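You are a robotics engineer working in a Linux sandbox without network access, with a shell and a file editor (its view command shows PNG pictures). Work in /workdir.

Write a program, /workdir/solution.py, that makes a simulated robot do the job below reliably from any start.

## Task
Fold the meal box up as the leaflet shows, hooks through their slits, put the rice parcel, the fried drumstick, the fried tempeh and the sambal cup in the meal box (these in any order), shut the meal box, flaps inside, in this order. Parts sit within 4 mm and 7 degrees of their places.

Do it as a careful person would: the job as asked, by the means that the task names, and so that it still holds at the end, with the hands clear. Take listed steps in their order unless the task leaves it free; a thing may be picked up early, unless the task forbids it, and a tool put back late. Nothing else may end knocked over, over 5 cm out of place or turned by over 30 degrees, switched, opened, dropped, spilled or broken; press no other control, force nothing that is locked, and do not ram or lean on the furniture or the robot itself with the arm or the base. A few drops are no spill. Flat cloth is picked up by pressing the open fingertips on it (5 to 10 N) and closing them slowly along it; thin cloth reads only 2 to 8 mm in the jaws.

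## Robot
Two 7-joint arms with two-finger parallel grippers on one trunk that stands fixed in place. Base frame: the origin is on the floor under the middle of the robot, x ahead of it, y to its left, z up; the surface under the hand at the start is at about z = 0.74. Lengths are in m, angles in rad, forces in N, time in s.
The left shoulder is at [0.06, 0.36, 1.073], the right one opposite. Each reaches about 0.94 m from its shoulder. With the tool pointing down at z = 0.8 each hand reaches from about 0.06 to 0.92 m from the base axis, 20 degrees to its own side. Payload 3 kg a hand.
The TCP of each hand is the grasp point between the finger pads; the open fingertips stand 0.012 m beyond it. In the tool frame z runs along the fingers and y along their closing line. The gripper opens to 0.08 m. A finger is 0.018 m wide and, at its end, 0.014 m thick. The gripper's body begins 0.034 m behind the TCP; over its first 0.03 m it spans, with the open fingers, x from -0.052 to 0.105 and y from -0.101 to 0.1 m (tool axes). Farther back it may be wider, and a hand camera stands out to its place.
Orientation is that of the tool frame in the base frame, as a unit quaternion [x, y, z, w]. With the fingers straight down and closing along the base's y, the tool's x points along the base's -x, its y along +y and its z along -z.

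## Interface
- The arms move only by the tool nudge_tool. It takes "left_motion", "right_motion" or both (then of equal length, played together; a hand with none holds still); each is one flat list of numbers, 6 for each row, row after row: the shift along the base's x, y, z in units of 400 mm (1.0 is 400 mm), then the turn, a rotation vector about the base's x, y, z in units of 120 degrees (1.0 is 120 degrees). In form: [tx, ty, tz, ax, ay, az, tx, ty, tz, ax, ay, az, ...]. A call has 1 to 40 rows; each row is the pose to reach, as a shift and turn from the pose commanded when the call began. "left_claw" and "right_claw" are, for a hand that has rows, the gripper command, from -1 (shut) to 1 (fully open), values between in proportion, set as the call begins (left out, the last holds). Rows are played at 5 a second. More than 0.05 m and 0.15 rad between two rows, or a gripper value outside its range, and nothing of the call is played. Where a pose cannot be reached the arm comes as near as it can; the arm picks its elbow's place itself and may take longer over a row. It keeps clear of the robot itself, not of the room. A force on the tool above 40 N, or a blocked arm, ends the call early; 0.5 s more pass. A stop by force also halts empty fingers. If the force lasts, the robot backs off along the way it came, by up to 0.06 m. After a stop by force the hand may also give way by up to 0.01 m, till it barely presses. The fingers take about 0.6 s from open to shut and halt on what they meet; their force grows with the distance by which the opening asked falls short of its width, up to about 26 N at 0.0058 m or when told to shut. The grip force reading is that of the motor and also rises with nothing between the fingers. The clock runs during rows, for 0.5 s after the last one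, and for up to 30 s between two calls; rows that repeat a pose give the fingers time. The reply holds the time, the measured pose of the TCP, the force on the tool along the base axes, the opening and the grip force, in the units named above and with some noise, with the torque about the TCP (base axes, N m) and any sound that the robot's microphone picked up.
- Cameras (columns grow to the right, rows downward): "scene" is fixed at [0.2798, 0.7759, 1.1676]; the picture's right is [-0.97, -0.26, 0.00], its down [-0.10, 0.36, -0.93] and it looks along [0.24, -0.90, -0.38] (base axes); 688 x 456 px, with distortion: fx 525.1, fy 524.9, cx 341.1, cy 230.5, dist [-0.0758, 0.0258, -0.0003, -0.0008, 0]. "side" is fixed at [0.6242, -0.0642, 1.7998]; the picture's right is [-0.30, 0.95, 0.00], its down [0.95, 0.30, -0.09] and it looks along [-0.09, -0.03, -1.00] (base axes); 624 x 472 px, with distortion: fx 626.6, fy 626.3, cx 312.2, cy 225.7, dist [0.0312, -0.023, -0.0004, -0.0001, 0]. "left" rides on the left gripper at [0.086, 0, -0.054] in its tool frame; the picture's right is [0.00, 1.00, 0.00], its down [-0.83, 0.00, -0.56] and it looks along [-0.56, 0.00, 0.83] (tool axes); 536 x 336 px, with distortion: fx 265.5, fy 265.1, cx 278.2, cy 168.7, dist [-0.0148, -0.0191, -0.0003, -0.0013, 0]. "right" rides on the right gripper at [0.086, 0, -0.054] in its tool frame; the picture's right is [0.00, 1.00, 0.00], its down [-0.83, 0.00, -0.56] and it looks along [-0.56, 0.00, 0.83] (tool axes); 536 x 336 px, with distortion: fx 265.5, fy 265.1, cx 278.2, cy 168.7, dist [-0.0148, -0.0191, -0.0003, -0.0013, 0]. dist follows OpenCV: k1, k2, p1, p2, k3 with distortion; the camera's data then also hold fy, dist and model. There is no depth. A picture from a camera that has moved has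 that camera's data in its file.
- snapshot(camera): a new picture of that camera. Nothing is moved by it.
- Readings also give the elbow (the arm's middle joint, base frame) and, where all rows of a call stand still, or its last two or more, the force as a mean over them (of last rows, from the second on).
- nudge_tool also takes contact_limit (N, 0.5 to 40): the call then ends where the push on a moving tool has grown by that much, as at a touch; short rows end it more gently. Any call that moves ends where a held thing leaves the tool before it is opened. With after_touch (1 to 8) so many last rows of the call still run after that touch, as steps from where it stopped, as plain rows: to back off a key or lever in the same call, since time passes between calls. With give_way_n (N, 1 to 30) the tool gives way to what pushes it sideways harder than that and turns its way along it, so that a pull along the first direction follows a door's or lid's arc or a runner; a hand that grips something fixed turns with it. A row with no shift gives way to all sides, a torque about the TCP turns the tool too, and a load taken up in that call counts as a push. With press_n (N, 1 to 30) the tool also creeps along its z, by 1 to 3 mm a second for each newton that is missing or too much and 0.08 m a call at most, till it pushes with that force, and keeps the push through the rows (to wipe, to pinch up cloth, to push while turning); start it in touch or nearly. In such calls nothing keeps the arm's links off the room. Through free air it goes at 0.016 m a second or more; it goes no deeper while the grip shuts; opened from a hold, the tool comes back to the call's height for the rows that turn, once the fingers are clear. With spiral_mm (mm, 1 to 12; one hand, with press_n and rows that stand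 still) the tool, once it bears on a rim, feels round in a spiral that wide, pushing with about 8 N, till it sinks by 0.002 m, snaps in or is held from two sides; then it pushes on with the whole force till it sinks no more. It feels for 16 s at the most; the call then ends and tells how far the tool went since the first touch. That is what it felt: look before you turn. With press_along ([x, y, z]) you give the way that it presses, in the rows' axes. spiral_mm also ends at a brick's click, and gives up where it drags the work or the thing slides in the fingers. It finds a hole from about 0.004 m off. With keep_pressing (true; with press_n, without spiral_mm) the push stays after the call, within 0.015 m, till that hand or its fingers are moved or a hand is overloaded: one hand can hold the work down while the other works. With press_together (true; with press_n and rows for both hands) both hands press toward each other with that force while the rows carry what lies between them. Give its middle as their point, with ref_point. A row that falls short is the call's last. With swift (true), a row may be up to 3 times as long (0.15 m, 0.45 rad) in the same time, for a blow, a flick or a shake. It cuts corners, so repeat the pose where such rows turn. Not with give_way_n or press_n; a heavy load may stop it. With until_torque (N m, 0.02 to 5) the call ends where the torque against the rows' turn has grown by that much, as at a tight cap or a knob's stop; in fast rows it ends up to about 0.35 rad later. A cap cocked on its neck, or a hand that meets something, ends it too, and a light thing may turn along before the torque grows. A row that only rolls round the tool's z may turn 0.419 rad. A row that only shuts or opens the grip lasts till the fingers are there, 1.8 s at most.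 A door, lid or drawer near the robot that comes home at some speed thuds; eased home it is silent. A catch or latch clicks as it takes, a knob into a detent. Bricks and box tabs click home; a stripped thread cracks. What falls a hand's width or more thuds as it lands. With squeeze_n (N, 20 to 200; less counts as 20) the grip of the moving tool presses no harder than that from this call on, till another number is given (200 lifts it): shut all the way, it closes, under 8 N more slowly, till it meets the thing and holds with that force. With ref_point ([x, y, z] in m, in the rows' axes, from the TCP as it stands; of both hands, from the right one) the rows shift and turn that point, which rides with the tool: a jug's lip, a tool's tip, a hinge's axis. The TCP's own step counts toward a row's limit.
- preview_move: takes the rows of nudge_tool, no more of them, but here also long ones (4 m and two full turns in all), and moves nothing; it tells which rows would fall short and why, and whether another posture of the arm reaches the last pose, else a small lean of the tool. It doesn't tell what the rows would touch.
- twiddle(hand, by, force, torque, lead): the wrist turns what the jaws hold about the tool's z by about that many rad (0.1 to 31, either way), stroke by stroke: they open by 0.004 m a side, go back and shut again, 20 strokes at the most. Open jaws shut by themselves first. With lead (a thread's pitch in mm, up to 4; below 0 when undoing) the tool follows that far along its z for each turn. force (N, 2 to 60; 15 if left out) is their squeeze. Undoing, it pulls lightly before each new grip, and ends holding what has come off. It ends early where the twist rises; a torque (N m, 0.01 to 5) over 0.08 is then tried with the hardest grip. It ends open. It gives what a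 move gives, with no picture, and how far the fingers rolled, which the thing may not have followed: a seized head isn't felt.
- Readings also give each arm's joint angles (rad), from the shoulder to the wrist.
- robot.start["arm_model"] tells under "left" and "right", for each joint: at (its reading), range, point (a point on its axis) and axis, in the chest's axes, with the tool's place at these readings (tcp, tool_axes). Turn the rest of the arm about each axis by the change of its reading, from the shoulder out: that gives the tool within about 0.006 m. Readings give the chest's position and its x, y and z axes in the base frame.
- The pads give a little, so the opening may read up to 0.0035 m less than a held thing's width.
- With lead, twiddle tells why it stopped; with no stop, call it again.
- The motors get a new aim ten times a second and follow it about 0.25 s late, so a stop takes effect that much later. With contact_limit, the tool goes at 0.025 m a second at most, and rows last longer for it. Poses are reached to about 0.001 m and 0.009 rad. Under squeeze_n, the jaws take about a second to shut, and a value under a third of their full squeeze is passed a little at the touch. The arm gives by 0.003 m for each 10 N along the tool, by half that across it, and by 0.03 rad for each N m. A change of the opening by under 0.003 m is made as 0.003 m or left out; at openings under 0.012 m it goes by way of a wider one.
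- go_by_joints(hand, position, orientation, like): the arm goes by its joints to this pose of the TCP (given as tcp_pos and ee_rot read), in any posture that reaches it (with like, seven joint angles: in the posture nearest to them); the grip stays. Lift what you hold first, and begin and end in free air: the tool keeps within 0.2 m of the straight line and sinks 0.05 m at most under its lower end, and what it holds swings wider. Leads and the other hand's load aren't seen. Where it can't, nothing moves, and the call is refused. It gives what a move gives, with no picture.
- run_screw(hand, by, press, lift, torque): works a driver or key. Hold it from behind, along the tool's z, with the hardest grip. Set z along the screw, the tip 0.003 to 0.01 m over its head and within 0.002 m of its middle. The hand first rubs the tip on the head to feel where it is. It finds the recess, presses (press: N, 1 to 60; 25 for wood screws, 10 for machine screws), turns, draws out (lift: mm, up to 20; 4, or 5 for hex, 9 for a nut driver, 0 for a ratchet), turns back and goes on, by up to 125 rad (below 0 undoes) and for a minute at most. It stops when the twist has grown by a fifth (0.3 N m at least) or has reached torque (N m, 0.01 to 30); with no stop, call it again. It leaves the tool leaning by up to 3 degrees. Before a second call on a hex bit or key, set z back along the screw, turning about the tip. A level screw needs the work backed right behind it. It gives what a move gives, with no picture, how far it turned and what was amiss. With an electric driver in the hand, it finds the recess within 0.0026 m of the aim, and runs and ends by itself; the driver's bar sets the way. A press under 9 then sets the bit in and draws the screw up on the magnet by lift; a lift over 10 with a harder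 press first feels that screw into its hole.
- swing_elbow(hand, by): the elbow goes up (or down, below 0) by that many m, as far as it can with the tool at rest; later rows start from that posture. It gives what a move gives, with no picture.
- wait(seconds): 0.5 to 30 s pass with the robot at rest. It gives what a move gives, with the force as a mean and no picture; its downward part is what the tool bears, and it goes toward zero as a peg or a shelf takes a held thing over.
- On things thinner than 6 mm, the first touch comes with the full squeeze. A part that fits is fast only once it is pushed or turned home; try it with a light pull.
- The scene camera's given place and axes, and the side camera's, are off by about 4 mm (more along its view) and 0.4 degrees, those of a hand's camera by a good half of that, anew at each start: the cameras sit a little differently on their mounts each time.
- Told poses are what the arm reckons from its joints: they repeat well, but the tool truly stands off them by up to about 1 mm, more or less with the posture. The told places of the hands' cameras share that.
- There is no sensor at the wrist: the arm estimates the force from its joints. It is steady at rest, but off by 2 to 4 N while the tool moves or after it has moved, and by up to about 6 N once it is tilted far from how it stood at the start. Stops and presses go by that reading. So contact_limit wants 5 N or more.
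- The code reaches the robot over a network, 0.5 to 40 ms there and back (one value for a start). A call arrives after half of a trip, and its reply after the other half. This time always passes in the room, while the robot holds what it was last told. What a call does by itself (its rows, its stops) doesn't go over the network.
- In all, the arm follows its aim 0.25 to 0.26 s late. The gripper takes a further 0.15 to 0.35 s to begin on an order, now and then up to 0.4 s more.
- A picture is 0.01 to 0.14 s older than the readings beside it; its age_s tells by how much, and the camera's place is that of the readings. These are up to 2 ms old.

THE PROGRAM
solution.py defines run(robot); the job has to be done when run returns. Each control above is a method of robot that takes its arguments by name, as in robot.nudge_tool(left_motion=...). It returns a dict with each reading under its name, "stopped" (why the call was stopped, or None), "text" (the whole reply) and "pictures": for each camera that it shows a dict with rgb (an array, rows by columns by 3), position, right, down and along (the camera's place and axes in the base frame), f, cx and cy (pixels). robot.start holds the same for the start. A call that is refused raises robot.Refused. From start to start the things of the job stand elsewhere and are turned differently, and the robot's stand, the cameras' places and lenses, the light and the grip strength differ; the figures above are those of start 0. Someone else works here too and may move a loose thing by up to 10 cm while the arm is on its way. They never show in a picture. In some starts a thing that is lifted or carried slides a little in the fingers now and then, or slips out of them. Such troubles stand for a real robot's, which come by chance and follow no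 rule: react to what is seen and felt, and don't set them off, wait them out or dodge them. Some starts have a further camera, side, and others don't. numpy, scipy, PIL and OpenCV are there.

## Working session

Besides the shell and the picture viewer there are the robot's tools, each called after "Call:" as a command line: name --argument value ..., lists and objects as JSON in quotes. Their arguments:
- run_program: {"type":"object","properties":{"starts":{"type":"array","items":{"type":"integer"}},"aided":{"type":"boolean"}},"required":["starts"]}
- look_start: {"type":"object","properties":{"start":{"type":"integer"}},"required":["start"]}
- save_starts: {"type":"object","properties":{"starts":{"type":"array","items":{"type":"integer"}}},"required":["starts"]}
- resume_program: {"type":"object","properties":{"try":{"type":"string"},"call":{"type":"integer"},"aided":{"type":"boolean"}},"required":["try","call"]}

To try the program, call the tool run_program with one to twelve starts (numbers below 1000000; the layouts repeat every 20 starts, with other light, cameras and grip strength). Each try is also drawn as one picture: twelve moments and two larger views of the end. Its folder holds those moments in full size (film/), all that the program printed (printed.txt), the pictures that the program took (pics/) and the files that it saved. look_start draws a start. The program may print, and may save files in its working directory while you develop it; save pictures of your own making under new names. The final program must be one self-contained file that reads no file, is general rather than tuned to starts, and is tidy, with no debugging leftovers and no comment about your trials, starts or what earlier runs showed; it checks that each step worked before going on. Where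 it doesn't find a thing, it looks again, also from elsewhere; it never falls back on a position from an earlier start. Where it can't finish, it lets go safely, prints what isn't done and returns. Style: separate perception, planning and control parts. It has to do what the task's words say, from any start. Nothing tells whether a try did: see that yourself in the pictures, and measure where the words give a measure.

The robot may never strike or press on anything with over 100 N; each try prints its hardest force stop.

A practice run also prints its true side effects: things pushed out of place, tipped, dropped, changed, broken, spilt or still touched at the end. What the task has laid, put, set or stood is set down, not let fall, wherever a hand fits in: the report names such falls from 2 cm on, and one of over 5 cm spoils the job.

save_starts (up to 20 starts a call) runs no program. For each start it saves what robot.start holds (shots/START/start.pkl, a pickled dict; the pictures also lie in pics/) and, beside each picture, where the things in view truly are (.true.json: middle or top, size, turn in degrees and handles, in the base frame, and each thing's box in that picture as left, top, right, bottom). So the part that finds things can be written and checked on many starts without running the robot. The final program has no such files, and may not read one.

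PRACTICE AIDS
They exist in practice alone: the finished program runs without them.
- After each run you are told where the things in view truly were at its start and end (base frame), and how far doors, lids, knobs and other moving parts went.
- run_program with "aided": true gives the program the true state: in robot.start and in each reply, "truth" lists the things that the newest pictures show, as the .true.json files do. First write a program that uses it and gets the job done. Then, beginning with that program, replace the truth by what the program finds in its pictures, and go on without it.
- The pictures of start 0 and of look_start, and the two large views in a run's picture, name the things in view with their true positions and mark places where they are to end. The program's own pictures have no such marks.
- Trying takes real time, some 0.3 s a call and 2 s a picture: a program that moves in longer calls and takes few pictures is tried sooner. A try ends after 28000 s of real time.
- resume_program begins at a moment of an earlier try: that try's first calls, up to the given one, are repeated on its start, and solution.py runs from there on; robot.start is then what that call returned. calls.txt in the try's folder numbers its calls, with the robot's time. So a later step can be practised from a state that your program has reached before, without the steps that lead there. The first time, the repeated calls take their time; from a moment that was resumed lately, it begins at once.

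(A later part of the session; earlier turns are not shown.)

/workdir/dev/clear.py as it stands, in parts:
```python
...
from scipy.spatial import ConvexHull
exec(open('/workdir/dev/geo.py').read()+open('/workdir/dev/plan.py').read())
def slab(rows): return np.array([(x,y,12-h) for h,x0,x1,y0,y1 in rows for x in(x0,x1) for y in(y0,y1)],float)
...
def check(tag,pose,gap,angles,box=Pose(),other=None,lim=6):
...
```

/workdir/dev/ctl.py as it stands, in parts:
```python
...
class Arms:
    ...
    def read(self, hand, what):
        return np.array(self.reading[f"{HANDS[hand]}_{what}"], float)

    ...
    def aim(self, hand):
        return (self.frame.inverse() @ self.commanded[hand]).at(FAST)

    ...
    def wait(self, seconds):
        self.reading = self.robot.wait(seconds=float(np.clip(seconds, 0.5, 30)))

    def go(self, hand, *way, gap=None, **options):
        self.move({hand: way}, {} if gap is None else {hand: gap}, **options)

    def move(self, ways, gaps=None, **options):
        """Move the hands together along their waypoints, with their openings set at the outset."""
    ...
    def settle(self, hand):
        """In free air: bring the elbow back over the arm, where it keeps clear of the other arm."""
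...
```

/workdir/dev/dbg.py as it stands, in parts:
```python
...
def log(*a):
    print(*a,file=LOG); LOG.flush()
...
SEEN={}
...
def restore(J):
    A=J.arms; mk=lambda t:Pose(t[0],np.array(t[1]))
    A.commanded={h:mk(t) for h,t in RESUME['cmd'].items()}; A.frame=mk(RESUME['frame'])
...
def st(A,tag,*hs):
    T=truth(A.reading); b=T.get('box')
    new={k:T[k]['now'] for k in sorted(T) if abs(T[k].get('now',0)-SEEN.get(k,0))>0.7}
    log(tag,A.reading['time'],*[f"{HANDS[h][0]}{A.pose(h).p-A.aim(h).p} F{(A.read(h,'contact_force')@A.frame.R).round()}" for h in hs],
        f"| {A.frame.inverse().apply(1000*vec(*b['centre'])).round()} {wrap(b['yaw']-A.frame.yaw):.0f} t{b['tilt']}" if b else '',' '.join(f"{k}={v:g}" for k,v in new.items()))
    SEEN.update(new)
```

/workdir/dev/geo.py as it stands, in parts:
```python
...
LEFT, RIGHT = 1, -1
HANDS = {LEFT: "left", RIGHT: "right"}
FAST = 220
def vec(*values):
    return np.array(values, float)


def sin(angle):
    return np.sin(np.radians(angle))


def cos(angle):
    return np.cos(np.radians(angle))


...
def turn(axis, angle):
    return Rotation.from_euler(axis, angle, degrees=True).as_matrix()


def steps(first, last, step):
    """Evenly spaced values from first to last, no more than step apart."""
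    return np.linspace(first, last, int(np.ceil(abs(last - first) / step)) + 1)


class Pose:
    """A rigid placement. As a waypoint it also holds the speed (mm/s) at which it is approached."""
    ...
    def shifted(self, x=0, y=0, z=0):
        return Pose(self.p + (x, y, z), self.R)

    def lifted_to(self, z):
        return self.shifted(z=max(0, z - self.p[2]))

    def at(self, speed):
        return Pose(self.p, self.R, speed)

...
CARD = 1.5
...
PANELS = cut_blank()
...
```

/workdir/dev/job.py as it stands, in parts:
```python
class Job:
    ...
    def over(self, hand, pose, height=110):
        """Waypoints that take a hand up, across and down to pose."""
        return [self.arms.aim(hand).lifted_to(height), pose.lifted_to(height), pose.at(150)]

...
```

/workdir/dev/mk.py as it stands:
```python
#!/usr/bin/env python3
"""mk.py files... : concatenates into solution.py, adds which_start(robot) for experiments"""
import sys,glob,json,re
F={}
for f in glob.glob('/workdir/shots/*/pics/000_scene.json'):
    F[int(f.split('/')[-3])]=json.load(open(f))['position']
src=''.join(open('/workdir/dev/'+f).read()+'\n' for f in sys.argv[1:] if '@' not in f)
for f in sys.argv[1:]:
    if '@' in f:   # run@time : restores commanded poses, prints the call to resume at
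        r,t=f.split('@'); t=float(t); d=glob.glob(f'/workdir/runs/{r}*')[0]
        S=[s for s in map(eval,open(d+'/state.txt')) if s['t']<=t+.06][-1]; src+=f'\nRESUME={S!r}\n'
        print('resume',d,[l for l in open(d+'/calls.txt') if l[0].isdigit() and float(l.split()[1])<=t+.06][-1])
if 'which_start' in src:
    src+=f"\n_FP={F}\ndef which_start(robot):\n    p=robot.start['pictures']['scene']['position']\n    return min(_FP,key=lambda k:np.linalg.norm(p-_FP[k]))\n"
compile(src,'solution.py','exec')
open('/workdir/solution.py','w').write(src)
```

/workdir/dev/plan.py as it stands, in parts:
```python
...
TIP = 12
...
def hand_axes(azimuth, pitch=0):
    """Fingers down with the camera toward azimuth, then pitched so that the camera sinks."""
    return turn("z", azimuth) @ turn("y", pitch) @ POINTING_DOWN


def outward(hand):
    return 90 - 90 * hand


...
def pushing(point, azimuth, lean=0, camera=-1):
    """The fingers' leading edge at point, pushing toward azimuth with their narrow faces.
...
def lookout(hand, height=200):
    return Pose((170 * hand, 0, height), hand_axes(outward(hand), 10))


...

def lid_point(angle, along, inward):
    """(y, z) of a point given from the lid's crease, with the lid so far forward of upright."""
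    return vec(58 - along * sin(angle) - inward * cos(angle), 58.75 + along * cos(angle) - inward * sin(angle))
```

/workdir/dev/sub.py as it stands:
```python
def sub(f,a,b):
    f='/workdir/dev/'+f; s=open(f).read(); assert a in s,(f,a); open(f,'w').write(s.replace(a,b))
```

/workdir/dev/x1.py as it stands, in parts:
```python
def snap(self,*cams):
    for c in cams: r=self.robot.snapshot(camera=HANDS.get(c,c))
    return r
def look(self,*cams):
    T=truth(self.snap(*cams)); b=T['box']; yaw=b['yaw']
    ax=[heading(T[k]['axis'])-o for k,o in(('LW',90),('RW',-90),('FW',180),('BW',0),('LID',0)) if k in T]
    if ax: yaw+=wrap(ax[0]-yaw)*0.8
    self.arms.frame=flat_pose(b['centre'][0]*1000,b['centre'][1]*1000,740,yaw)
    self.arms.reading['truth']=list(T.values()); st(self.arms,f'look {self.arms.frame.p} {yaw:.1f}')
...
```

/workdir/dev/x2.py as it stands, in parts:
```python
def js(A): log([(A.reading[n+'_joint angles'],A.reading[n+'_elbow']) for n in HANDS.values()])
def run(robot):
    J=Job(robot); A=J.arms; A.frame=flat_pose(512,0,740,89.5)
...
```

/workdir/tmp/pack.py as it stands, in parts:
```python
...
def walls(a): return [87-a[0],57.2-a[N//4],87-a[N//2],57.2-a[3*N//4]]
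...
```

View /workdir/tmp/a.png

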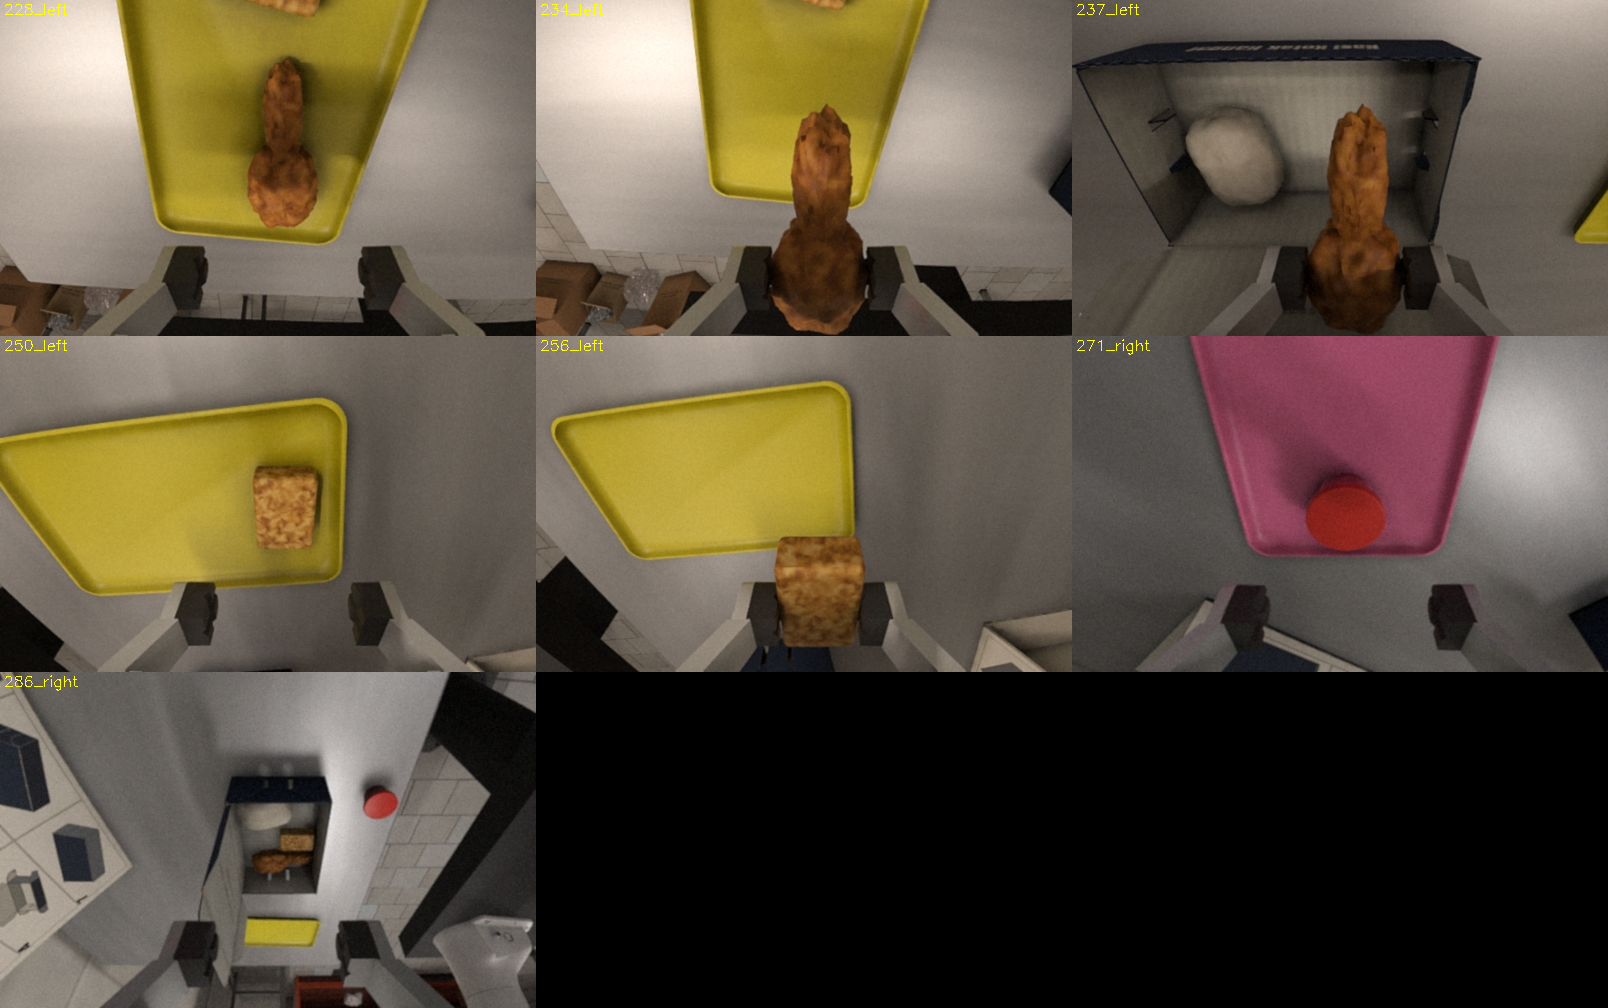

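```bash
cd /workdir && python3 - <<'E'
exec(open('dev/sub.py').read())
s=open('dev/plan.py').read(); s=s[:s.index('def lid_point')]+'''def lid_point(angle, x, along, inward):
    """A point given from the lid's crease, with the lid so far forward of upright."""
    return vec(x, 59 - along * sin(angle) - inward * cos(angle), 58.75 + along * cos(angle) - inward * sin(angle))


def tuck_grip_pose(side, lid, tuck):
    """The jaws on the tuck flap, just above its crease."""
    axes = turn("x", lid + tuck) @ hand_axes(outward(side))
    return Pose(lid_point(lid, 20 * side, 114.5, 0) - axes @ (0, 0, TIP + 5), axes)


def wing_pose(side, lid, x):
    """The shut fingers on a wing of the lid, so far out from the middle of the box."""
    return pushing(lid_point(lid, x * side, 85, 11) - (0, 14, 0), outward(-side), -28)


def tucking_pose(side, lid, tuck, roll=None):
    """One finger on the lid and the other on the tuck flap; or, with roll given, the second one off it."""
    gap, radius = 45, 17
    along = 114.5 + radius * cos(tuck) + CARD / 2 * sin(tuck)
    drop = radius * sin(tuck) + CARD / 2 * (1 - cos(tuck))
    if roll is None:
        roll = lid - 90 + np.degrees(np.arcsin(drop / gap))
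    axes = turn("x", roll) @ hand_axes(outward(side))
    on_lid = lid_point(lid, 0, along - np.sqrt(gap ** 2 - drop ** 2), -CARD / 2)
    return Pose(on_lid + turn("x", roll) @ (0, -gap / 2, TIP), axes)
'''
open('dev/plan.py','w').write(s)
open('dev/job.py','a').write('''
    def crease_tuck_flap(self, hand):
        side = -hand
        grip = tuck_grip_pose(side, 0, 0)
        self.arms.go(hand, grip.shifted(z=50), grip.at(100), gap=30)
        self.arms.go(hand, gap=0)
        st(self.arms, f'pinched {self.arms.gap(hand)}', hand)  #DEV
        way = [tuck_grip_pose(side, -14 * a / 95, a) for a in steps(0, 95, 8)]
        self.arms.go(hand, *way)
        st(self.arms, 'rolled', hand); js(self.arms)  #DEV
        self.arms.go(hand, *way[:6:-1], tuck_grip_pose(side, 0, 46))
        self.arms.go(hand, gap=30)
        self.arms.go(hand, self.arms.aim(hand) @ Pose((0, 0, -45)), lookout(side, 260))
        st(self.arms, 'off', hand)  #DEV
        self.arms.settle(hand)

    def lower_wings(self):
        """Squeeze both wings in, and swing the lid down till they are between the side walls."""
        def both(*stages, speed, **options):
            self.arms.move({hand: [wing_pose(-hand, *stage).at(speed) for stage in stages] for hand in HANDS}, **options)
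            st(self.arms, f'wings {stages[-1]}', 1, -1)  #DEV
        both((0, 135), speed=FAST, gaps={LEFT: 0, RIGHT: 0})
        both((0, 108), (0, 83), speed=30)
        both(*[(lid, 83) for lid in steps(0, 40, 6)], speed=50)
        both(*[(lid, 83) for lid in steps(46, 68, 6)], speed=50)
        both((68, 90), (68, 130), speed=50)

    def tuck_in(self, hand):
        side = -hand
        start = tucking_pose(side, 45, 40)
        self.arms.go(hand, *self.over(hand, start, 190), gap=45)
        self.arms.go(hand, *[tucking_pose(side, lid, 40).at(60) for lid in steps(45, 70, 5)])
        st(self.arms, 'on lid', hand)  #DEV
        self.arms.go(hand, *[tucking_pose(side, 70, tuck).at(30) for tuck in steps(40, 102, 8)])
        st(self.arms, 'flap in', hand)  #DEV
        self.snap(-hand)  #DEV
        self.arms.go(hand, tucking_pose(side, 79, 102).at(30))
        st(self.arms, 'entered', hand)  #DEV
        self.arms.go(hand, *[tucking_pose(side, lid, 102, -3).at(30) for lid in (80, 85, 88)])
        st(self.arms, '88', hand)  #DEV
        for lid in (89, 90, 91):
            self.arms.go(hand, tucking_pose(side, lid, 102, -3).at(10))
            st(self.arms, f'{lid}', hand)  #DEV
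''')
open('dev/dbg.py','a').write('''def js(A): log([(A.reading[n+'_joint angles'],A.reading[n+'_elbow']) for n in HANDS.values()])
''')
E
cat > dev/x4.py <<'E'
def away(J):
    J.arms.move({h:[J.arms.aim(h).lifted_to(170),lookout(-h,260)] for h in HANDS})
    for h in HANDS: J.arms.settle(h)
    J.look(1,-1)
def run(robot):
    J=Job(robot); A=J.arms; restore(J); J.look(-1)
    J.crease_tuck_flap(-1); away(J)
    J.lower_wings(); away(J); A.go(1,lookout(-1,200).shifted(-90))
    J.tuck_in(-1); away(J); A.wait(5); J.look('scene')
E
python3 dev/mk.py geo.py dbg.py plan.py ctl.py job.py x1.py x4.py 025@428.2
cat > tmp/c2.py <<'E'
exec(open('/workdir/dev/clear.py').read())
def ang(l,w,t):
    a={n:90 for n in PANELS}; a['wall',1]=89; a['lid']=l; a['tuck']=t; a['wing',1]=a['wing',-1]=w; return a
for l,t in((0,0),(-7,47),(-14,95)): check(f'tuck{t}',tuck_grip_pose(1,l,t),1.5,ang(l,34,t))
for l in(0,40,68): check(f'wing{l}',wing_pose(1,l,83),0,ang(l,109,46),other=(wing_pose(-1,l,83),0))
for l,t in((45,40),(70,40),(70,102),(79,102)): check(f'v{l} {t}',tucking_pose(1,l,t),45,ang(l,90,t))
for l in(80,90): check(f'p{l}',tucking_pose(1,l,102,-3),45,ang(l,90,90))
E
python3 tmp/c2.py
```

```text
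resume /workdir/runs/025_start0 245 428.2 s snapshot

tuck0 tip1-lid 4.3; tip1-tuck 2.1; fin1-tuck 2.4; tip-1-lid 4.3; tip-1-tuck -2.4; fin-1-tuck -2.5
tuck47 tip1-lid 5.7; tip1-tuck 1.5; fin1-tuck 1.7; tip-1-lid 5.7; tip-1-tuck -1.7; fin-1-tuck -1.8
tuck95 tip1-lid 4.3; tip1-tuck -0.1; fin1-tuck 0.3; tip-1-lid 5.8; tip-1-tuck -0.2; fin-1-tuck -0.3
wing0 tip1-('wing', 1) 4.9; tip-1-('wing', 1) 0.5; fin-1-('wing', 1) 4.5
wing40 tip1-('wing', 1) 2.8; fin1-('wing', 1) 5.1; tip-1-lid 3.2; tip-1-('wing', 1) 0.7; fin-1-lid 2.5; fin-1-('wing', 1) 2.3
wing68 tip1-lid 4.8; tip1-('wing', 1) 1.7; fin1-lid 3.5; fin1-('wing', 1) 3.4; tip-1-lid 2.2; tip-1-('wing', 1) 0.4; fin-1-lid 2.5; fin-1-('wing', 1) 2.4
v45 40 tip1-tuck -1.0; tip-1-lid -1.3
v70 40 tip1-tuck -1.0; tip-1-lid -1.3
v70 102 tip1-lid 4.0; tip1-tuck 0.3; fin1-lid 4.0; fin1-tuck 3.2; tip-1-lid -1.1
v79 102 tip1-('wall', -1) 3.1; tip1-lid 4.0; tip1-tuck 0.3; fin1-lid 4.0; fin1-tuck 3.2; tip-1-lid -1.1
p80 tip1-lid 0.5; tip1-tuck -0.3; tip-1-lid -1.1
p90 tip1-('wall', -1) 2.4; tip1-lid 0.3; tip1-tuck 0.3; tip-1-lid -1.6
```

Call:
resume_program --try "025_start0" --call 245 --aided true

```text
start 0: the program crashed; ended at 460 s after 21 calls; force stops 1, the hardest at 54 N; side effects: meal box flap is still touched; picture: runs/026_start0/film.png
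truly, at the start (base frame, m): meal box middle [0.578, -0.067, 0.741], turned 86.0 degrees; rice parcel middle [0.559, -0.395, 0.76], turned 132.0 degrees; meal box inside top [0.578, -0.067, 0.741], turned 86.0 degrees; fried drumstick middle [0.51, 0.307, 0.759], turned 94.0 degrees; fried tempeh middle [0.601, 0.321, 0.753], turned 80.0 degrees; sambal cup middle [0.626, -0.327, 0.757], turned 136.0 degrees; yellow tray middle [0.536, 0.32, 0.746], turned 86.0 degrees; meal box back left hook middle [0.493, -0.196, 0.741], turned to 0.0 degrees (shut 90.0, open 0.0); meal box back right hook middle [0.511, 0.073, 0.741], turned to 0.0 degrees (shut 90.0, open 0.0); meal box back left corner tab middle [0.486, -0.169, 0.741], turned to 0.0 degrees (shut 90.0, open 0.0); meal box left lid wing middle [0.399, -0.15, 0.741], turned to 0.0 degrees (shut 90.0, open 0.0); meal box back right corner tab middle [0.5, 0.048, 0.741], turned to 0.0 degrees (shut 90.0, open 0.0); meal box left wall middle [0.57, -0.184, 0.741], turned to 0.0 degrees (shut 90.0, open 0.0); meal box right wall middle [0.586, 0.05, 0.741], turned to 0.0 degrees (shut 90.0, open 0.0); meal box right lid wing middle [0.412, 0.04, 0.741], turned to 0.0 degrees (shut 90.0, open 0.0); pink tray middle [0.587, -0.366, 0.746], turned 136.0 degrees
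truly, at the end (base frame, m): meal box middle [0.531, 0.006, 0.741], turned -89.0 degrees; rice parcel middle [0.549, -0.04, 0.757], turned 99.0 degrees; meal box inside top [0.531, 0.006, 0.741], turned -89.0 degrees; fried drumstick middle [0.524, 0.064, 0.756], turned -84.0 degrees; fried tempeh middle [0.503, 0.019, 0.75], turned -179.0 degrees; sambal cup middle [0.382, -0.053, 0.753], turned 89.0 degrees; meal box tuck flap middle [0.597, 0.008, 0.917], turned to 72.3 degrees (shut 90.0, open 0.0); meal box lid middle [0.6, 0.008, 0.855], turned to -7.3 degrees (shut 90.0, open 0.0); meal box left lid wing middle [0.593, 0.101, 0.855], turned to 35.1 degrees (shut 90.0, open 0.0); meal box right lid wing middle [0.596, -0.086, 0.855], turned to 33.7 degrees (shut 90.0, open 0.0); meal box front wall middle [0.473, 0.005, 0.769], turned to 88.7 degrees (shut 90.0, open 0.0); meal box back wall middle [0.59, 0.007, 0.769], turned to 88.4 degrees (shut 90.0, open 0.0); meal box left wall middle [0.53, 0.094, 0.77], turned to 91.2 degrees (shut 90.0, open 0.0); meal box right wall middle [0.533, -0.082, 0.77], turned to 89.6 degrees (shut 90.0, open 0.0); meal box front left corner tab middle [0.49, 0.096, 0.768], turned to 88.0 degrees (shut 90.0, open 0.0); meal box front right corner tab middle [0.493, -0.084, 0.768], turned to 90.1 degrees (shut 90.0, open 0.0)
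truly, parts that move: meal box back left hook turns from 90 (shut) to 0 (open) degrees: 0 at the start, 0 to 0 on the way, 0 at the end; meal box back right hook turns from 90 (shut) to 0 (open) degrees: 0 at the start, 0 to 0 on the way, 0 at the end; meal box back left corner tab turns from 90 (shut) to 0 (open) degrees: 0 at the start, 0 to 88.1 on the way, 88 at the end; meal box left lid wing turns from 90 (shut) to 0 (open) degrees: 0 at the start, 0 to 53.6 on the way, 35.1 at the end; meal box back right corner tab turns from 90 (shut) to 0 (open) degrees: 0 at the start, 0 to 88.3 on the way, 88.2 at the end; meal box left wall turns from 90 (shut) to 0 (open) degrees: 0 at the start, 0 to 91.2 on the way, 91.2 at the end; meal box right wall turns from 90 (shut) to 0 (open) degrees: 0 at the start, 0 to 90.8 on the way, 89.6 at the end; meal box right lid wing turns from 90 (shut) to 0 (open) degrees: 0 at the start, 0 to 52.5 on the way, 33.7 at the end
Traceback (most recent call last):
  File "solution.py", line 682, in run
    J.tuck_in(-1); away(J); A.wait(5); J.look('scene')
    ~~~~~~~~~^^^^
  File "solution.py", line 619, in tuck_in
    self.arms.go(hand, *self.over(hand, start, 190), gap=45)
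    ~~~~~~~~~~~~^^^^^^^^^^^^^^^^^^^^^^^^^^^^^^^^^^^^^^^^^^^^
  File "solution.py", line 334, in go
    self.move({hand: way}, {} if gap is None else {hand: gap}, **options)
    ~~~~~~~~~^^^^^^^^^^^^^^^^^^^^^^^^^^^^^^^^^^^^^^^^^^^^^^^^^^^^^^^^^^^^
  File "solution.py", line 344, in move
    self.play({hand: path[first:first + 40] for hand, path in paths.items()}, gaps, options)
    ~~~~~~~~~^^^^^^^^^^^^^^^^^^^^^^^^^^^^^^^^^^^^^^^^^^^^^^^^^^^^^^^^^^^^^^^^^^^^^^^^^^^^^^^
  File "solution.py", line 364, in play
    raise Setback(f"a move was stopped: {self.reading['stopped']}")
<run_path>.Setback: a move was stopped: stopped in row 8 (right hand): the force on the tool passed its limit at 54 N (the readings are from after the stop); the commanded pose is now the measured one
```

```bash
cd /workdir && dev/L 1
```

```text
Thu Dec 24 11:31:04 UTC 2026
== /workdir/runs/026_start0
look [513.   6. 740.] -89.3 430.1 | [0. 0. 1.] 0 t0 BRT=88.2 FRH=87.6 FRT=90.2 FW=88.8 LID=-0.9 LWG=33.2 RW=89.6 RWG=33.3
pinched 1.2 433.2 r[-0.1  0.2  0.2] F[-2. -0. -2.] | [0. 0. 1.] 0 t0 BLT=88 BW=89.1 LID=0.8
rolled 436.3 r[-0.8  0.4  2.8] F[ 7. -4.  4.] | [-1. 30.  1.] 0 t0 TF=80.7
[([0.201, -0.176, -0.194, 2.468, 0.183, 0.86, -1.691], [0.0869, 0.3709, 1.398]), ([1.319, 0.499, -0.579, 2.208, -2.194, 0.89, 1.342], [0.157, -0.1661, 1.3169])]
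off 441.6 r[-0.6  0.2  1. ] F[-1. -2. -0.] | [ 0. 11.  1.] -1 t0 TF=39.2
look [524.   6. 740.] -89.5 443.9 | [0. 0. 1.] -0 t0 FLT=88 LW=91.2
wings (0, 135) 445.9 l[-0.1  0.4  0.6] F[-0. -0. -1.] r[-0.5  0.3 -0. ] F[-2. -2. -2.] | [0. 0. 1.] -0 t0 
wings (0, 83) 449.2 l[ 0.4 -0.5  0.2] F[-0.  1. -1.] r[-0.2  0.4  0.1] F[-1. -3. -1.] | [0. 0. 1.] -0 t0 
wings (np.float64(40.0), 83) 451.3 l[ 0.4 -0.4 -0.4] F[-0.  0.  1.] r[-0.   0.3  0.3] F[ 0. -2. -0.] | [0. 0. 1.] -0 t0 
wings (np.float64(68.0), 83) 452.8 l[ 0.3 -0.3 -0.3] F[-2.  0. -1.] r[ 0.8  0.1 -0.1] F[ 1. -1. -2.] | [0. 4. 1.] -0 t0 LWG=53.6 RWG=52.5
wings (68, 130) 454.3 l[ 0.4 -0.6 -0.1] F[ 1.  0. -0.] r[0.1 0.5 0.4] F[-1. -2. -2.] | [0. 4. 1.] -0 t0 LWG=35.1 RWG=33.7
look [528.   6. 740.] -89.5 456.0 | [0. 0. 1.] -0 t0 
   !! stopped in row 8 (right hand): the force on the tool passed its limit at 54 N (the readings are from after the stop); the commanded pose is now the me
```

```bash
cd /workdir; python3 - <<'E'
exec(open('dev/sub.py').read())
sub('plan.py','''def wing_pose(side, lid, x):
    """The shut fingers on a wing of the lid, so far out from the middle of the box."""
    return pushing(lid_point(lid, x * side, 85, 11) - (0, 14, 0), outward(-side), -28)
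''','''def backing_pose(side, clear):
    """The open fingers behind the back wall."""
    return pushing((25 * side, 59.5 + clear, 38), -90, -30)


def wing_pose(side, lid, wing, clear=0):
    """The shut fingers on a wing of the lid."""
    x = 86.75 + cos(wing) * (22 if wing < 90 else 11) + clear
    return pushing(lid_point(lid, x * side, 85, 22 * sin(min(wing, 90)) - 11) - (0, 14, 0), outward(-side), -28)
''')
sub('job.py','''        both((0, 135), speed=FAST, gaps={LEFT: 0, RIGHT: 0})
        both((0, 108), (0, 83), speed=30)
        both(*[(lid, 83) for lid in steps(0, 40, 6)], speed=50)
        both(*[(lid, 83) for lid in steps(46, 68, 6)], speed=50)
        both((68, 90), (68, 130), speed=50)
''','''        both((0, 34, 30), speed=FAST, gaps={LEFT: 0, RIGHT: 0})
        both(*[(0, wing) for wing in steps(34, 110, 13)], speed=30)
        both(*[(lid, 110) for lid in steps(0, 40, 6)], speed=50)
        both(*[(lid, 110) for lid in steps(46, 68, 6)], speed=50)
        both((68, 110, 7), (68, 110, 45), speed=50)

    def back_box(self, hand):
        side = -hand
        pose = backing_pose(side, 12)
        self.arms.go(hand, pose.shifted(190 * side, 0, 130), pose.shifted(150 * side, 0, 40), pose,
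                     backing_pose(side, 0).at(30), gap=80)
        st(self.arms, 'backing', hand); js(self.arms)  #DEV

    def stop_backing(self, hand):
        side = -hand
        pose = backing_pose(side, 12)
        self.arms.go(hand, pose.at(60), pose.shifted(150 * side, 0, 40), pose.shifted(190 * side, 0, 130))
''')
sub('job.py','-14 * a / 95, a) for a in steps(0, 95, 8)','-14 * a / 100, a) for a in steps(0, 100, 8)')
sub('x4.py','''    J.crease_tuck_flap(-1); away(J)
    J.lower_wings(); away(J); A.go(1,lookout(-1,200).shifted(-90))
    J.tuck_in(-1); away(J)''','''    J.back_box(1); J.snap('scene'); J.crease_tuck_flap(-1); J.stop_backing(1); away(J); J.snap('scene')
    J.lower_wings(); away(J); J.snap('scene'); assert SEEN['LID']>45; J.back_box(1)
    J.tuck_in(-1); A.go(-1,A.aim(-1).shifted(z=30),lookout(1,260)); J.stop_backing(1); away(J)''')
sub('job.py','''        self.snap(-hand)  #DEV
        self.arms.go(hand, tucking''','''        self.snap('scene')  #DEV
        self.arms.go(hand, tucking''')
E
python3 dev/mk.py geo.py dbg.py plan.py ctl.py job.py x1.py x4.py 025@428.2
cat > tmp/c2.py <<'E'
exec(open('/workdir/dev/clear.py').read())
def ang(l,w,t):
    a={n:90 for n in PANELS}; a['wall',1]=89; a['lid']=l+1; a['tuck']=t; a['wing',1]=a['wing',-1]=w; return a
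B=(backing_pose(-1,0),80)
for l in (0,-14): check('back',*B,ang(l,34,0))
for l,t in((0,0),(-7,47),(-14,100)): check(f'tuck{t}',tuck_grip_pose(1,l,t),1.5,ang(l,34,t),other=B,lim=12)
for l,w in((0,34),(0,60),(0,90),(0,110),(68,110)): check(f'wing{l}',wing_pose(1,l,w),0,ang(l,w,46))
for l,t in((45,40),(70,40),(70,102),(79,102)): check(f'v{l} {t}',tucking_pose(1,l,t),45,ang(l,90,t),other=B,lim=16)
for l in(80,90): check(f'p{l}',tucking_pose(1,l,102,-3),45,ang(l,90,90),other=B,lim=16)
E
python3 tmp/c2.py
```

```text
resume /workdir/runs/025_start0 245 428.2 s snapshot

back tip1-('wall', 1) 0.3; fin1-('wall', 1) 5.6; tip-1-('wall', 1) 0.3; fin-1-('wall', 1) 5.6; bulge-lid -6.5; cam-z 38
back tip1-('wall', 1) 0.3; fin1-('wall', 1) 5.6; tip-1-('wall', 1) 0.3; fin-1-('wall', 1) 5.6; bulge-lid -15.8; cam-z 38; link7-lid 1.7
tuck0 tip1-lid 4.3; tip1-tuck 0.0; fin1-tuck 0.0; tip-1-lid 4.3; tip-1-tuck -0.0; fin-1-tuck -0.0; palm-OTHERlink7 -6.4
tuck47 tip1-lid 4.3; tip1-tuck 0.0; fin1-tuck 0.0; tip-1-lid 4.3; tip-1-tuck -0.0; fin-1-tuck -0.0
tuck100 tip1-lid 1.4; tip1-tuck -0.0; fin1-tuck -0.0; tip-1-lid 3.8; tip-1-tuck 0.0; fin-1-tuck 0.0
wing0 tip1-('wing', 1) 2.3; tip-1-('wing', 1) -0.2
wing0 tip1-('wing', 1) 2.3; tip-1-('wing', 1) -0.2
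wing0 tip1-('wing', 1) 2.3; tip-1-('wing', 1) -0.2; fin-1-('wing', 1) 5.1
wing0 tip1-('wing', 1) 3.6; tip-1-('wing', 1) 0.7; fin-1-lid 5.2; fin-1-('wing', 1) 3.9
wing68 tip1-lid 4.0; tip1-('wing', 1) 1.5; fin1-lid 2.8; fin1-('wing', 1) 2.7; tip-1-lid 1.7; tip-1-('wing', 1) 0.3; fin-1-lid 2.4; fin-1-('wing', 1) 2.3
v45 40 tip1-lid 14.9; tip1-tuck 0.4; fin1-lid 14.9; fin1-tuck 12.3; tip-1-lid 0.1; fin-1-lid 14.5; palm-OTHERpalm -9.3; palm-OTHERbulge -7.1; palm-OTHERlink7 -22.6
v70 40 tip1-lid 14.9; tip1-tuck 0.4; fin1-lid 14.9; fin1-tuck 12.3; tip-1-lid 0.1; fin-1-lid 14.5; palm-OTHERbulge 3.1; palm-OTHERlink7 19.8
v70 102 tip1-lid 3.2; tip1-tuck 0.2; fin1-lid 3.2; fin1-tuck 2.8; tip-1-lid 0.0; fin-1-lid 12.6; palm-OTHERbulge 0.5; palm-OTHERlink7 17.1
v79 102 tip1-('wall', -1) 3.1; tip1-lid 3.2; tip1-tuck 0.2; fin1-lid 3.2; fin1-tuck 2.8; tip-1-lid 0.1; fin-1-lid 12.6; palm-OTHERbulge 10.5
p80 tip1-('wall', -1) 14.7; tip1-lid 0.3; tip1-tuck -0.2; fin1-lid 12.6; fin1-tuck 12.6; tip-1-lid 0.0; palm-OTHERpalm 17.3; palm-OTHERbulge -10.4; palm-OTHERlink7 12.4
p90 tip1-('wall', -1) 2.4; tip1-lid 2.3; tip1-tuck 2.3; tip-1-lid -0.6; palm-OTHERpalm 14.5; palm-OTHERbulge -15.4; palm-OTHERlink7 12.9
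```

```bash
cd /workdir && python3 - <<'E'
exec(open('dev/sub.py').read())
sub('plan.py','''    """The open fingers behind the back wall."""
    return pushing((25 * side, 59.5 + clear, 38), -90, -30)''','''    """A corner of the shut fingers behind the middle of the back wall."""
    return pushing((-13 * side, 64.5 + clear, 46), -90 - 20 * side, -32)''')
sub('plan.py','gap, radius = 45, 17','gap, radius = 34, 17')
sub('job.py','190), gap=45)','190), gap=34)')
sub('job.py','backing_pose(side, 0).at(30), gap=80)','backing_pose(side, 0).at(30), gap=0)')
sub('job.py','-14 * a / 100, a) for a in steps(0, 100, 8)','0, a) for a in steps(0, 88, 8)')
sub('job.py','*way[:6:-1], tuck_grip_pose(side, 0, 46)','*way[:5:-1], tuck_grip_pose(side, 0, 42)')
sub('job.py','''        self.arms.go(hand, *[tucking_pose(side, 70, tuck)''','''        self.back_box(-hand)
        self.arms.go(hand, *[tucking_pose(side, 70, tuck)''')
sub('job.py','''        st(self.arms, 'entered', hand)  #DEV
''','''        st(self.arms, 'entered', hand)  #DEV
        self.stop_backing(-hand)
        st(self.arms, 'unbacked', hand)  #DEV
''')
sub('job.py','tucking_pose(side, 79, 102).at(30))','tucking_pose(side, 79, 102).at(30), tucking_pose(side, 81, 102, 15).shifted(y=-5).at(30))')
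s=open('dev/x4.py').read(); s=s[:s.index('    J.back_box(1); J.snap')]+'''    J.snap('scene'); J.crease_tuck_flap(-1); away(J); J.snap('scene')
    J.lower_wings(); away(J); J.look('scene'); assert SEEN['LID']>45
    J.tuck_in(-1); away(J); A.wait(5); J.look('scene')
'''
open('dev/x4.py','w').write(s)
E
python3 dev/mk.py geo.py dbg.py plan.py ctl.py job.py x1.py x4.py 025@428.2
cat > tmp/c2.py <<'E'
exec(open('/workdir/dev/clear.py').read())
def ang(l,w,t):
    a={n:90 for n in PANELS}; a['wall',1]=89; a['lid']=l+1; a['tuck']=t; a['wing',1]=a['wing',-1]=w; return a
B=(backing_pose(-1,0),0)
for l in (70,): check('back',*B,ang(l,90,0),lim=16)
for l,t in((70,40),(70,102),(79,102)): check(f'v{l} {t}',tucking_pose(1,l,t),34,ang(l,90,t),other=B,lim=30)
for l in(81,): check(f'p{l}',tucking_pose(1,l,102,15).shifted(y=-5),34,ang(l,90,93),other=B,lim=16)
E
python3 tmp/c2.py
```

```text
resume /workdir/runs/025_start0 245 428.2 s snapshot

back tip1-('wall', 1) 2.9; tip1-lid 8.2; fin1-('wall', 1) 8.0; fin1-lid 7.9; tip-1-('wall', 1) 0.3; tip-1-lid 4.9; fin-1-('wall', 1) 5.8; fin-1-lid 5.7; cam-z 41
v70 40 tip1-lid 15.4; tip1-tuck 0.3; fin1-lid 15.4; fin1-tuck 13.3; tip-1-lid -0.1; tip-1-tuck 17.1; fin-1-lid 13.4; fin-1-tuck 17.1; palm-OTHERbulge 13.8
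v70 102 tip1-('wall', -1) 20.1; tip1-lid 5.5; tip1-tuck 0.3; fin1-lid 5.5; fin1-tuck 4.9; tip-1-lid 0.2; tip-1-tuck 27.0; fin-1-lid 11.1; fin-1-tuck 27.0; palm-lid 28.9; palm-tuck 28.9; palm-OTHERbulge 17.9
v79 102 tip1-('wall', -1) 2.4; tip1-lid 5.5; tip1-tuck 0.3; fin1-('wall', -1) 20.4; fin1-lid 5.5; fin1-tuck 4.9; tip-1-lid 0.2; tip-1-tuck 27.0; fin-1-lid 11.1; fin-1-tuck 27.0; palm-lid 28.9; palm-tuck 28.9; palm-OTHERbulge 28.5
p81 tip1-('wall', -1) 4.5; tip1-lid 8.6; tip1-tuck 3.2; fin1-lid 8.6; fin1-tuck 8.1; tip-1-lid -0.3; fin-1-lid 12.2
```

Call:
resume_program --try "025_start0" --call 245 --aided true

```text
start 0: the program crashed; ended at 455 s after 22 calls; force stops 0; side effects: none; picture: runs/027_start0/film.png
truly, at the start (base frame, m): meal box middle [0.578, -0.067, 0.741], turned 86.0 degrees; rice parcel middle [0.559, -0.395, 0.76], turned 132.0 degrees; meal box inside top [0.578, -0.067, 0.741], turned 86.0 degrees; fried drumstick middle [0.51, 0.307, 0.759], turned 94.0 degrees; fried tempeh middle [0.601, 0.321, 0.753], turned 80.0 degrees; sambal cup middle [0.626, -0.327, 0.757], turned 136.0 degrees; yellow tray middle [0.536, 0.32, 0.746], turned 86.0 degrees; meal box back left hook middle [0.493, -0.196, 0.741], turned to 0.0 degrees (shut 90.0, open 0.0); meal box back right hook middle [0.511, 0.073, 0.741], turned to 0.0 degrees (shut 90.0, open 0.0); meal box back left corner tab middle [0.486, -0.169, 0.741], turned to 0.0 degrees (shut 90.0, open 0.0); meal box left lid wing middle [0.399, -0.15, 0.741], turned to 0.0 degrees (shut 90.0, open 0.0); meal box back right corner tab middle [0.5, 0.048, 0.741], turned to 0.0 degrees (shut 90.0, open 0.0); meal box left wall middle [0.57, -0.184, 0.741],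 turned to 0.0 degrees (shut 90.0, open 0.0); meal box right wall middle [0.586, 0.05, 0.741], turned to 0.0 degrees (shut 90.0, open 0.0); meal box right lid wing middle [0.412, 0.04, 0.741], turned to 0.0 degrees (shut 90.0, open 0.0); pink tray middle [0.587, -0.366, 0.746], turned 136.0 degrees
truly, at the end (base frame, m): meal box middle [0.525, 0.005, 0.741], turned -90.0 degrees; rice parcel middle [0.542, -0.041, 0.757], turned 98.0 degrees; meal box inside top [0.525, 0.005, 0.741], turned -90.0 degrees; fried drumstick middle [0.519, 0.063, 0.756], turned -84.0 degrees; fried tempeh middle [0.498, 0.018, 0.75], turned 179.0 degrees; sambal cup middle [0.382, -0.053, 0.753], turned 89.0 degrees; meal box left lid wing middle [0.559, 0.097, 0.85], turned to 54.8 degrees (shut 90.0, open 0.0); meal box right lid wing middle [0.56, -0.086, 0.85], turned to 55.7 degrees (shut 90.0, open 0.0); meal box tuck flap middle [0.539, 0.006, 0.916], turned to 35.7 degrees (shut 90.0, open 0.0); meal box lid middle [0.567, 0.006, 0.853], turned to 18.2 degrees (shut 90.0, open 0.0); meal box right wall middle [0.525, -0.083, 0.77], turned to 89.6 degrees (shut 90.0, open 0.0); meal box left wall middle [0.525, 0.093, 0.77], turned to 91.2 degrees (shut 90.0, open 0.0); meal box back left corner tab middle [0.565, 0.096, 0.768], turned to 88.0 degrees (shut 90.0, open 0.0); meal box back right corner tab middle [0.565, -0.085, 0.768], turned to 88.2 degrees (shut 90.0, open 0.0); meal box front left corner tab middle [0.485, 0.096, 0.768], turned to 88.0 degrees (shut 90.0, open 0.0); meal box front right corner tab middle [0.485, -0.085, 0.768], turned to 90.1 degrees (shut 90.0, open 0.0)
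truly, parts that move: meal box back left hook turns from 90 (shut) to 0 (open) degrees: 0 at the start, 0 to 88.4 on the way, 88.4 at the end; meal box back right hook turns from 90 (shut) to 0 (open) degrees: 0 at the start, 0 to 0 on the way, 0 at the end; meal box back left corner tab turns from 90 (shut) to 0 (open) degrees: 0 at the start, 0 to 88 on the way, 88 at the end; meal box left lid wing turns from 90 (shut) to 0 (open) degrees: 0 at the start, 0 to 101.3 on the way, 54.8 at the end; meal box back right corner tab turns from 90 (shut) to 0 (open) degrees: 0 at the start, 0 to 88.2 on the way, 88.2 at the end; meal box left wall turns from 90 (shut) to 0 (open) degrees: 0 at the start, 0 to 91.2 on the way, 91.2 at the end; meal box right wall turns from 90 (shut) to 0 (open) degrees: 0 at the start, 0 to 89.6 on the way, 89.6 at the end; meal box right lid wing turns from 90 (shut) to 0 (open) degrees: 0 at the start, 0 to 104.4 on the way, 55.7 at the end
Traceback (most recent call last):
  File "solution.py", line 702, in run
    J.lower_wings(); away(J); J.look('scene'); assert SEEN['LID']>45
                                                      ^^^^^^^^^^^^^^
AssertionError
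```

```bash
cd /workdir && dev/L 1
```

```text
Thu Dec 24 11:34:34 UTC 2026
== /workdir/runs/027_start0
look [513.   6. 740.] -89.3 430.1 | [0. 0. 1.] 0 t0 BRT=88.2 BW=89.1 FRT=90.2 FW=88.8 LID=-0.9 LWG=33.2 RW=89.6 RWG=33.3
pinched 1.2 433.2 r[-0.3  0.1  0.6] F[-1. -0. -2.] | [0. 0. 1.] 0 t0 BLT=88 LID=0.9 LW=91.2
rolled 436.3 r[-0.8 -0.1  0.8] F[ 5. -3.  1.] | [ 0. 20.  2.] 0 t1 LID=8.2 TF=78.9
[([0.201, -0.176, -0.194, 2.468, 0.183, 0.859, -1.691], [0.0871, 0.3709, 1.3979]), ([1.326, 0.485, -0.499, 2.292, -2.183, 1.103, 1.375], [0.15, -0.1641, 1.3189])]
off 441.6 r[-0.4 -0.2  0.7] F[-1. -2.  0.] | [ 1. 15.  1.] -1 t0 LID=1.2 TF=35.4
look [528.   5. 740.] -90.0 443.1 | [0. 0. 1.] 0 t0 FLT=88
wings (0, 34, 30) 445.0 l[0.3 0.1 0.2] F[-1.  0.  0.] r[-0.5 -0.1  0.3] F[ 0. -1. -1.] | [0. 0. 1.] 0 t0 BLH=88.4 FRH=87.6
wings (0, np.float64(110.0)) 447.7 l[-0.6  0.2 -0. ] F[-3. -0. -1.] r[ 0.  -0.2  0.7] F[ 2. -3. -2.] | [0. 0. 1.] 0 t0 LID=0.2 LWG=101.3 RWG=104.4
wings (np.float64(40.0), 110) 449.9 l[-0.6  0.2  0.4] F[-0.  2.  0.] r[-0.2 -1.1  0.8] F[ 1. -3. -0.] | [-1. -3.  1.] 0 t0 LID=35.5 LWG=99.8 RWG=101.4
wings (np.float64(68.0), 110) 451.4 l[ 0.5 -0.4  0. ] F[-0.  1. -0.] r[-0.4 -0.7  0.9] F[ 1. -3. -0.] | [-0. -3.  1.] 0 t0 LWG=57.7 RWG=55.8
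wings (68, 110, 45) 453.6 l[0.6 0.  0. ] F[ 0. -0. -2.] r[-0.5 -0.3 -0.3] F[ 0. -2. -2.] | [-0. -3.  1.] 0 t0 LWG=54.8
look [525.   5. 740.] -90.0 455.1 | [0. 0. 1.] 0 t0 LID=18.2
look [525.   5. 740.] -90.0 455.1 | [0. 0. 1.] 0 t0 
```

```bash
cd /workdir; python3 - <<'E'
exec(open('dev/sub.py').read())
s=open('dev/plan.py').read(); a=s.index('def wing_pose'); b=s.index('def tucking_pose')
s=s[:a]+'''def wing_pose(side, lid, overlap, back=0):
    """One finger behind the lid, overlapping its edge, and the other one 18 mm from it on the wing."""
    grip = pushing((-side * overlap, back - 9, min(max(overlap, 0), 6) * 0.53), outward(-side), -28)
    return Pose(lid_point(lid, 86.75 * side, 88, -CARD / 2), turn("x", lid / 2)) @ grip


'''+s[b:]
s=s.replace('''    axes = turn("x", lid + tuck) @ hand_axes(outward(side))
    return Pose(lid_point(lid, 20 * side, 114.5, 0) - axes @ (0, 0, TIP + 5), axes)''','''    grip = pushing((25 * side, 0, 13), outward(-side), -30)
    return Pose(lid_point(lid, 0, 114.5, 0), turn("x", lid + tuck)) @ grip''')
open('dev/plan.py','w').write(s)
s=open('dev/job.py').read(); a=s.index('        both((0, 34, 30)'); b=s.index('    def back_box')
s=s[:a]+'''        both((0, -45, 12), speed=FAST, gaps={LEFT: 18, RIGHT: 18})
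        both((0, -18, 12), (0, -11, 6), (0, 0, 4), (0, 6, 3), speed=30)
        both(*[(lid, 6) for lid in steps(2, 40, 6)], speed=50)
        both(*[(lid, 5) for lid in steps(46, 68, 6)], speed=50)
        self.snap('scene')  #DEV
        both((68, -3), (68, -40), speed=50)

'''+s[b:]
open('dev/job.py','w').write(s)
sub('job.py','steps(0, 88, 8)','steps(0, 106, 8)')
sub('job.py','*way[:5:-1], tuck_grip_pose(side, 0, 42)','*way[:6:-1], tuck_grip_pose(side, 0, 52)')
sub('x4.py',"J.snap('scene'); J.crease_tuck_flap(-1); away(J); J.snap('scene')","J.crease_tuck_flap(-1); away(J)")
E
python3 dev/mk.py geo.py dbg.py plan.py ctl.py job.py x1.py x4.py 025@428.2
cat > tmp/c2.py <<'E'
exec(open('/workdir/dev/clear.py').read())
def ang(l,w,t):
    a={n:90 for n in PANELS}; a['wall',1]=89; a['lid']=l+1; a['tuck']=t; a['wing',1]=a['wing',-1]=w; return a
for l,t in((0,0),(0,106)): check(f'tuck{t}',tuck_grip_pose(1,l,t),1.5,ang(l,34,t))
for l,w,o,b in((0,34,-18,12),(0,60,-11,6),(0,90,0,4),(0,110,6,3),(40,110,6,0),(68,110,5,0)): check(f'wing{l}',wing_pose(1,l,o,b),18,ang(l,w,46))
E
python3 tmp/c2.py
```

```text
resume /workdir/runs/025_start0 245 428.2 s snapshot

tuck0 tip1-lid 2.7; tip1-tuck 0.0; fin1-tuck 0.0; tip-1-lid 2.7; tip-1-tuck -0.0; fin-1-tuck -0.0
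tuck106 tip1-lid -0.4; tip1-tuck -0.0; fin1-tuck -0.0; tip-1-lid 2.4; tip-1-tuck 0.0; fin-1-tuck 0.0; palm-('side', 1) -7.8
wing0 tip1-('wing', 1) -0.1
wing0 tip1-('wing', 1) 0.0
wing0 tip1-('wing', 1) -0.1; fin1-('wing', 1) 5.1; tip-1-lid 4.0; tip-1-('wing', 1) 4.0; fin-1-lid 5.4; fin-1-('wing', 1) 5.2
wing0 tip1-('wing', 1) -0.2; fin1-('wing', 1) 5.2; tip-1-lid 3.0; tip-1-('wing', 1) 3.0; fin-1-lid 3.0; fin-1-('wing', 1) 3.0
wing40 tip1-('wing', 1) -0.4; fin1-('wing', 1) 5.3; tip-1-lid 0.1; tip-1-('wing', 1) -0.1; fin-1-lid 5.5; fin-1-('wing', 1) 5.4
wing68 tip1-lid 3.4; tip1-('wing', 1) -0.5; fin1-lid 2.6; fin1-('wing', 1) 3.2; tip-1-lid 0.1; tip-1-('wing', 1) -0.0
```

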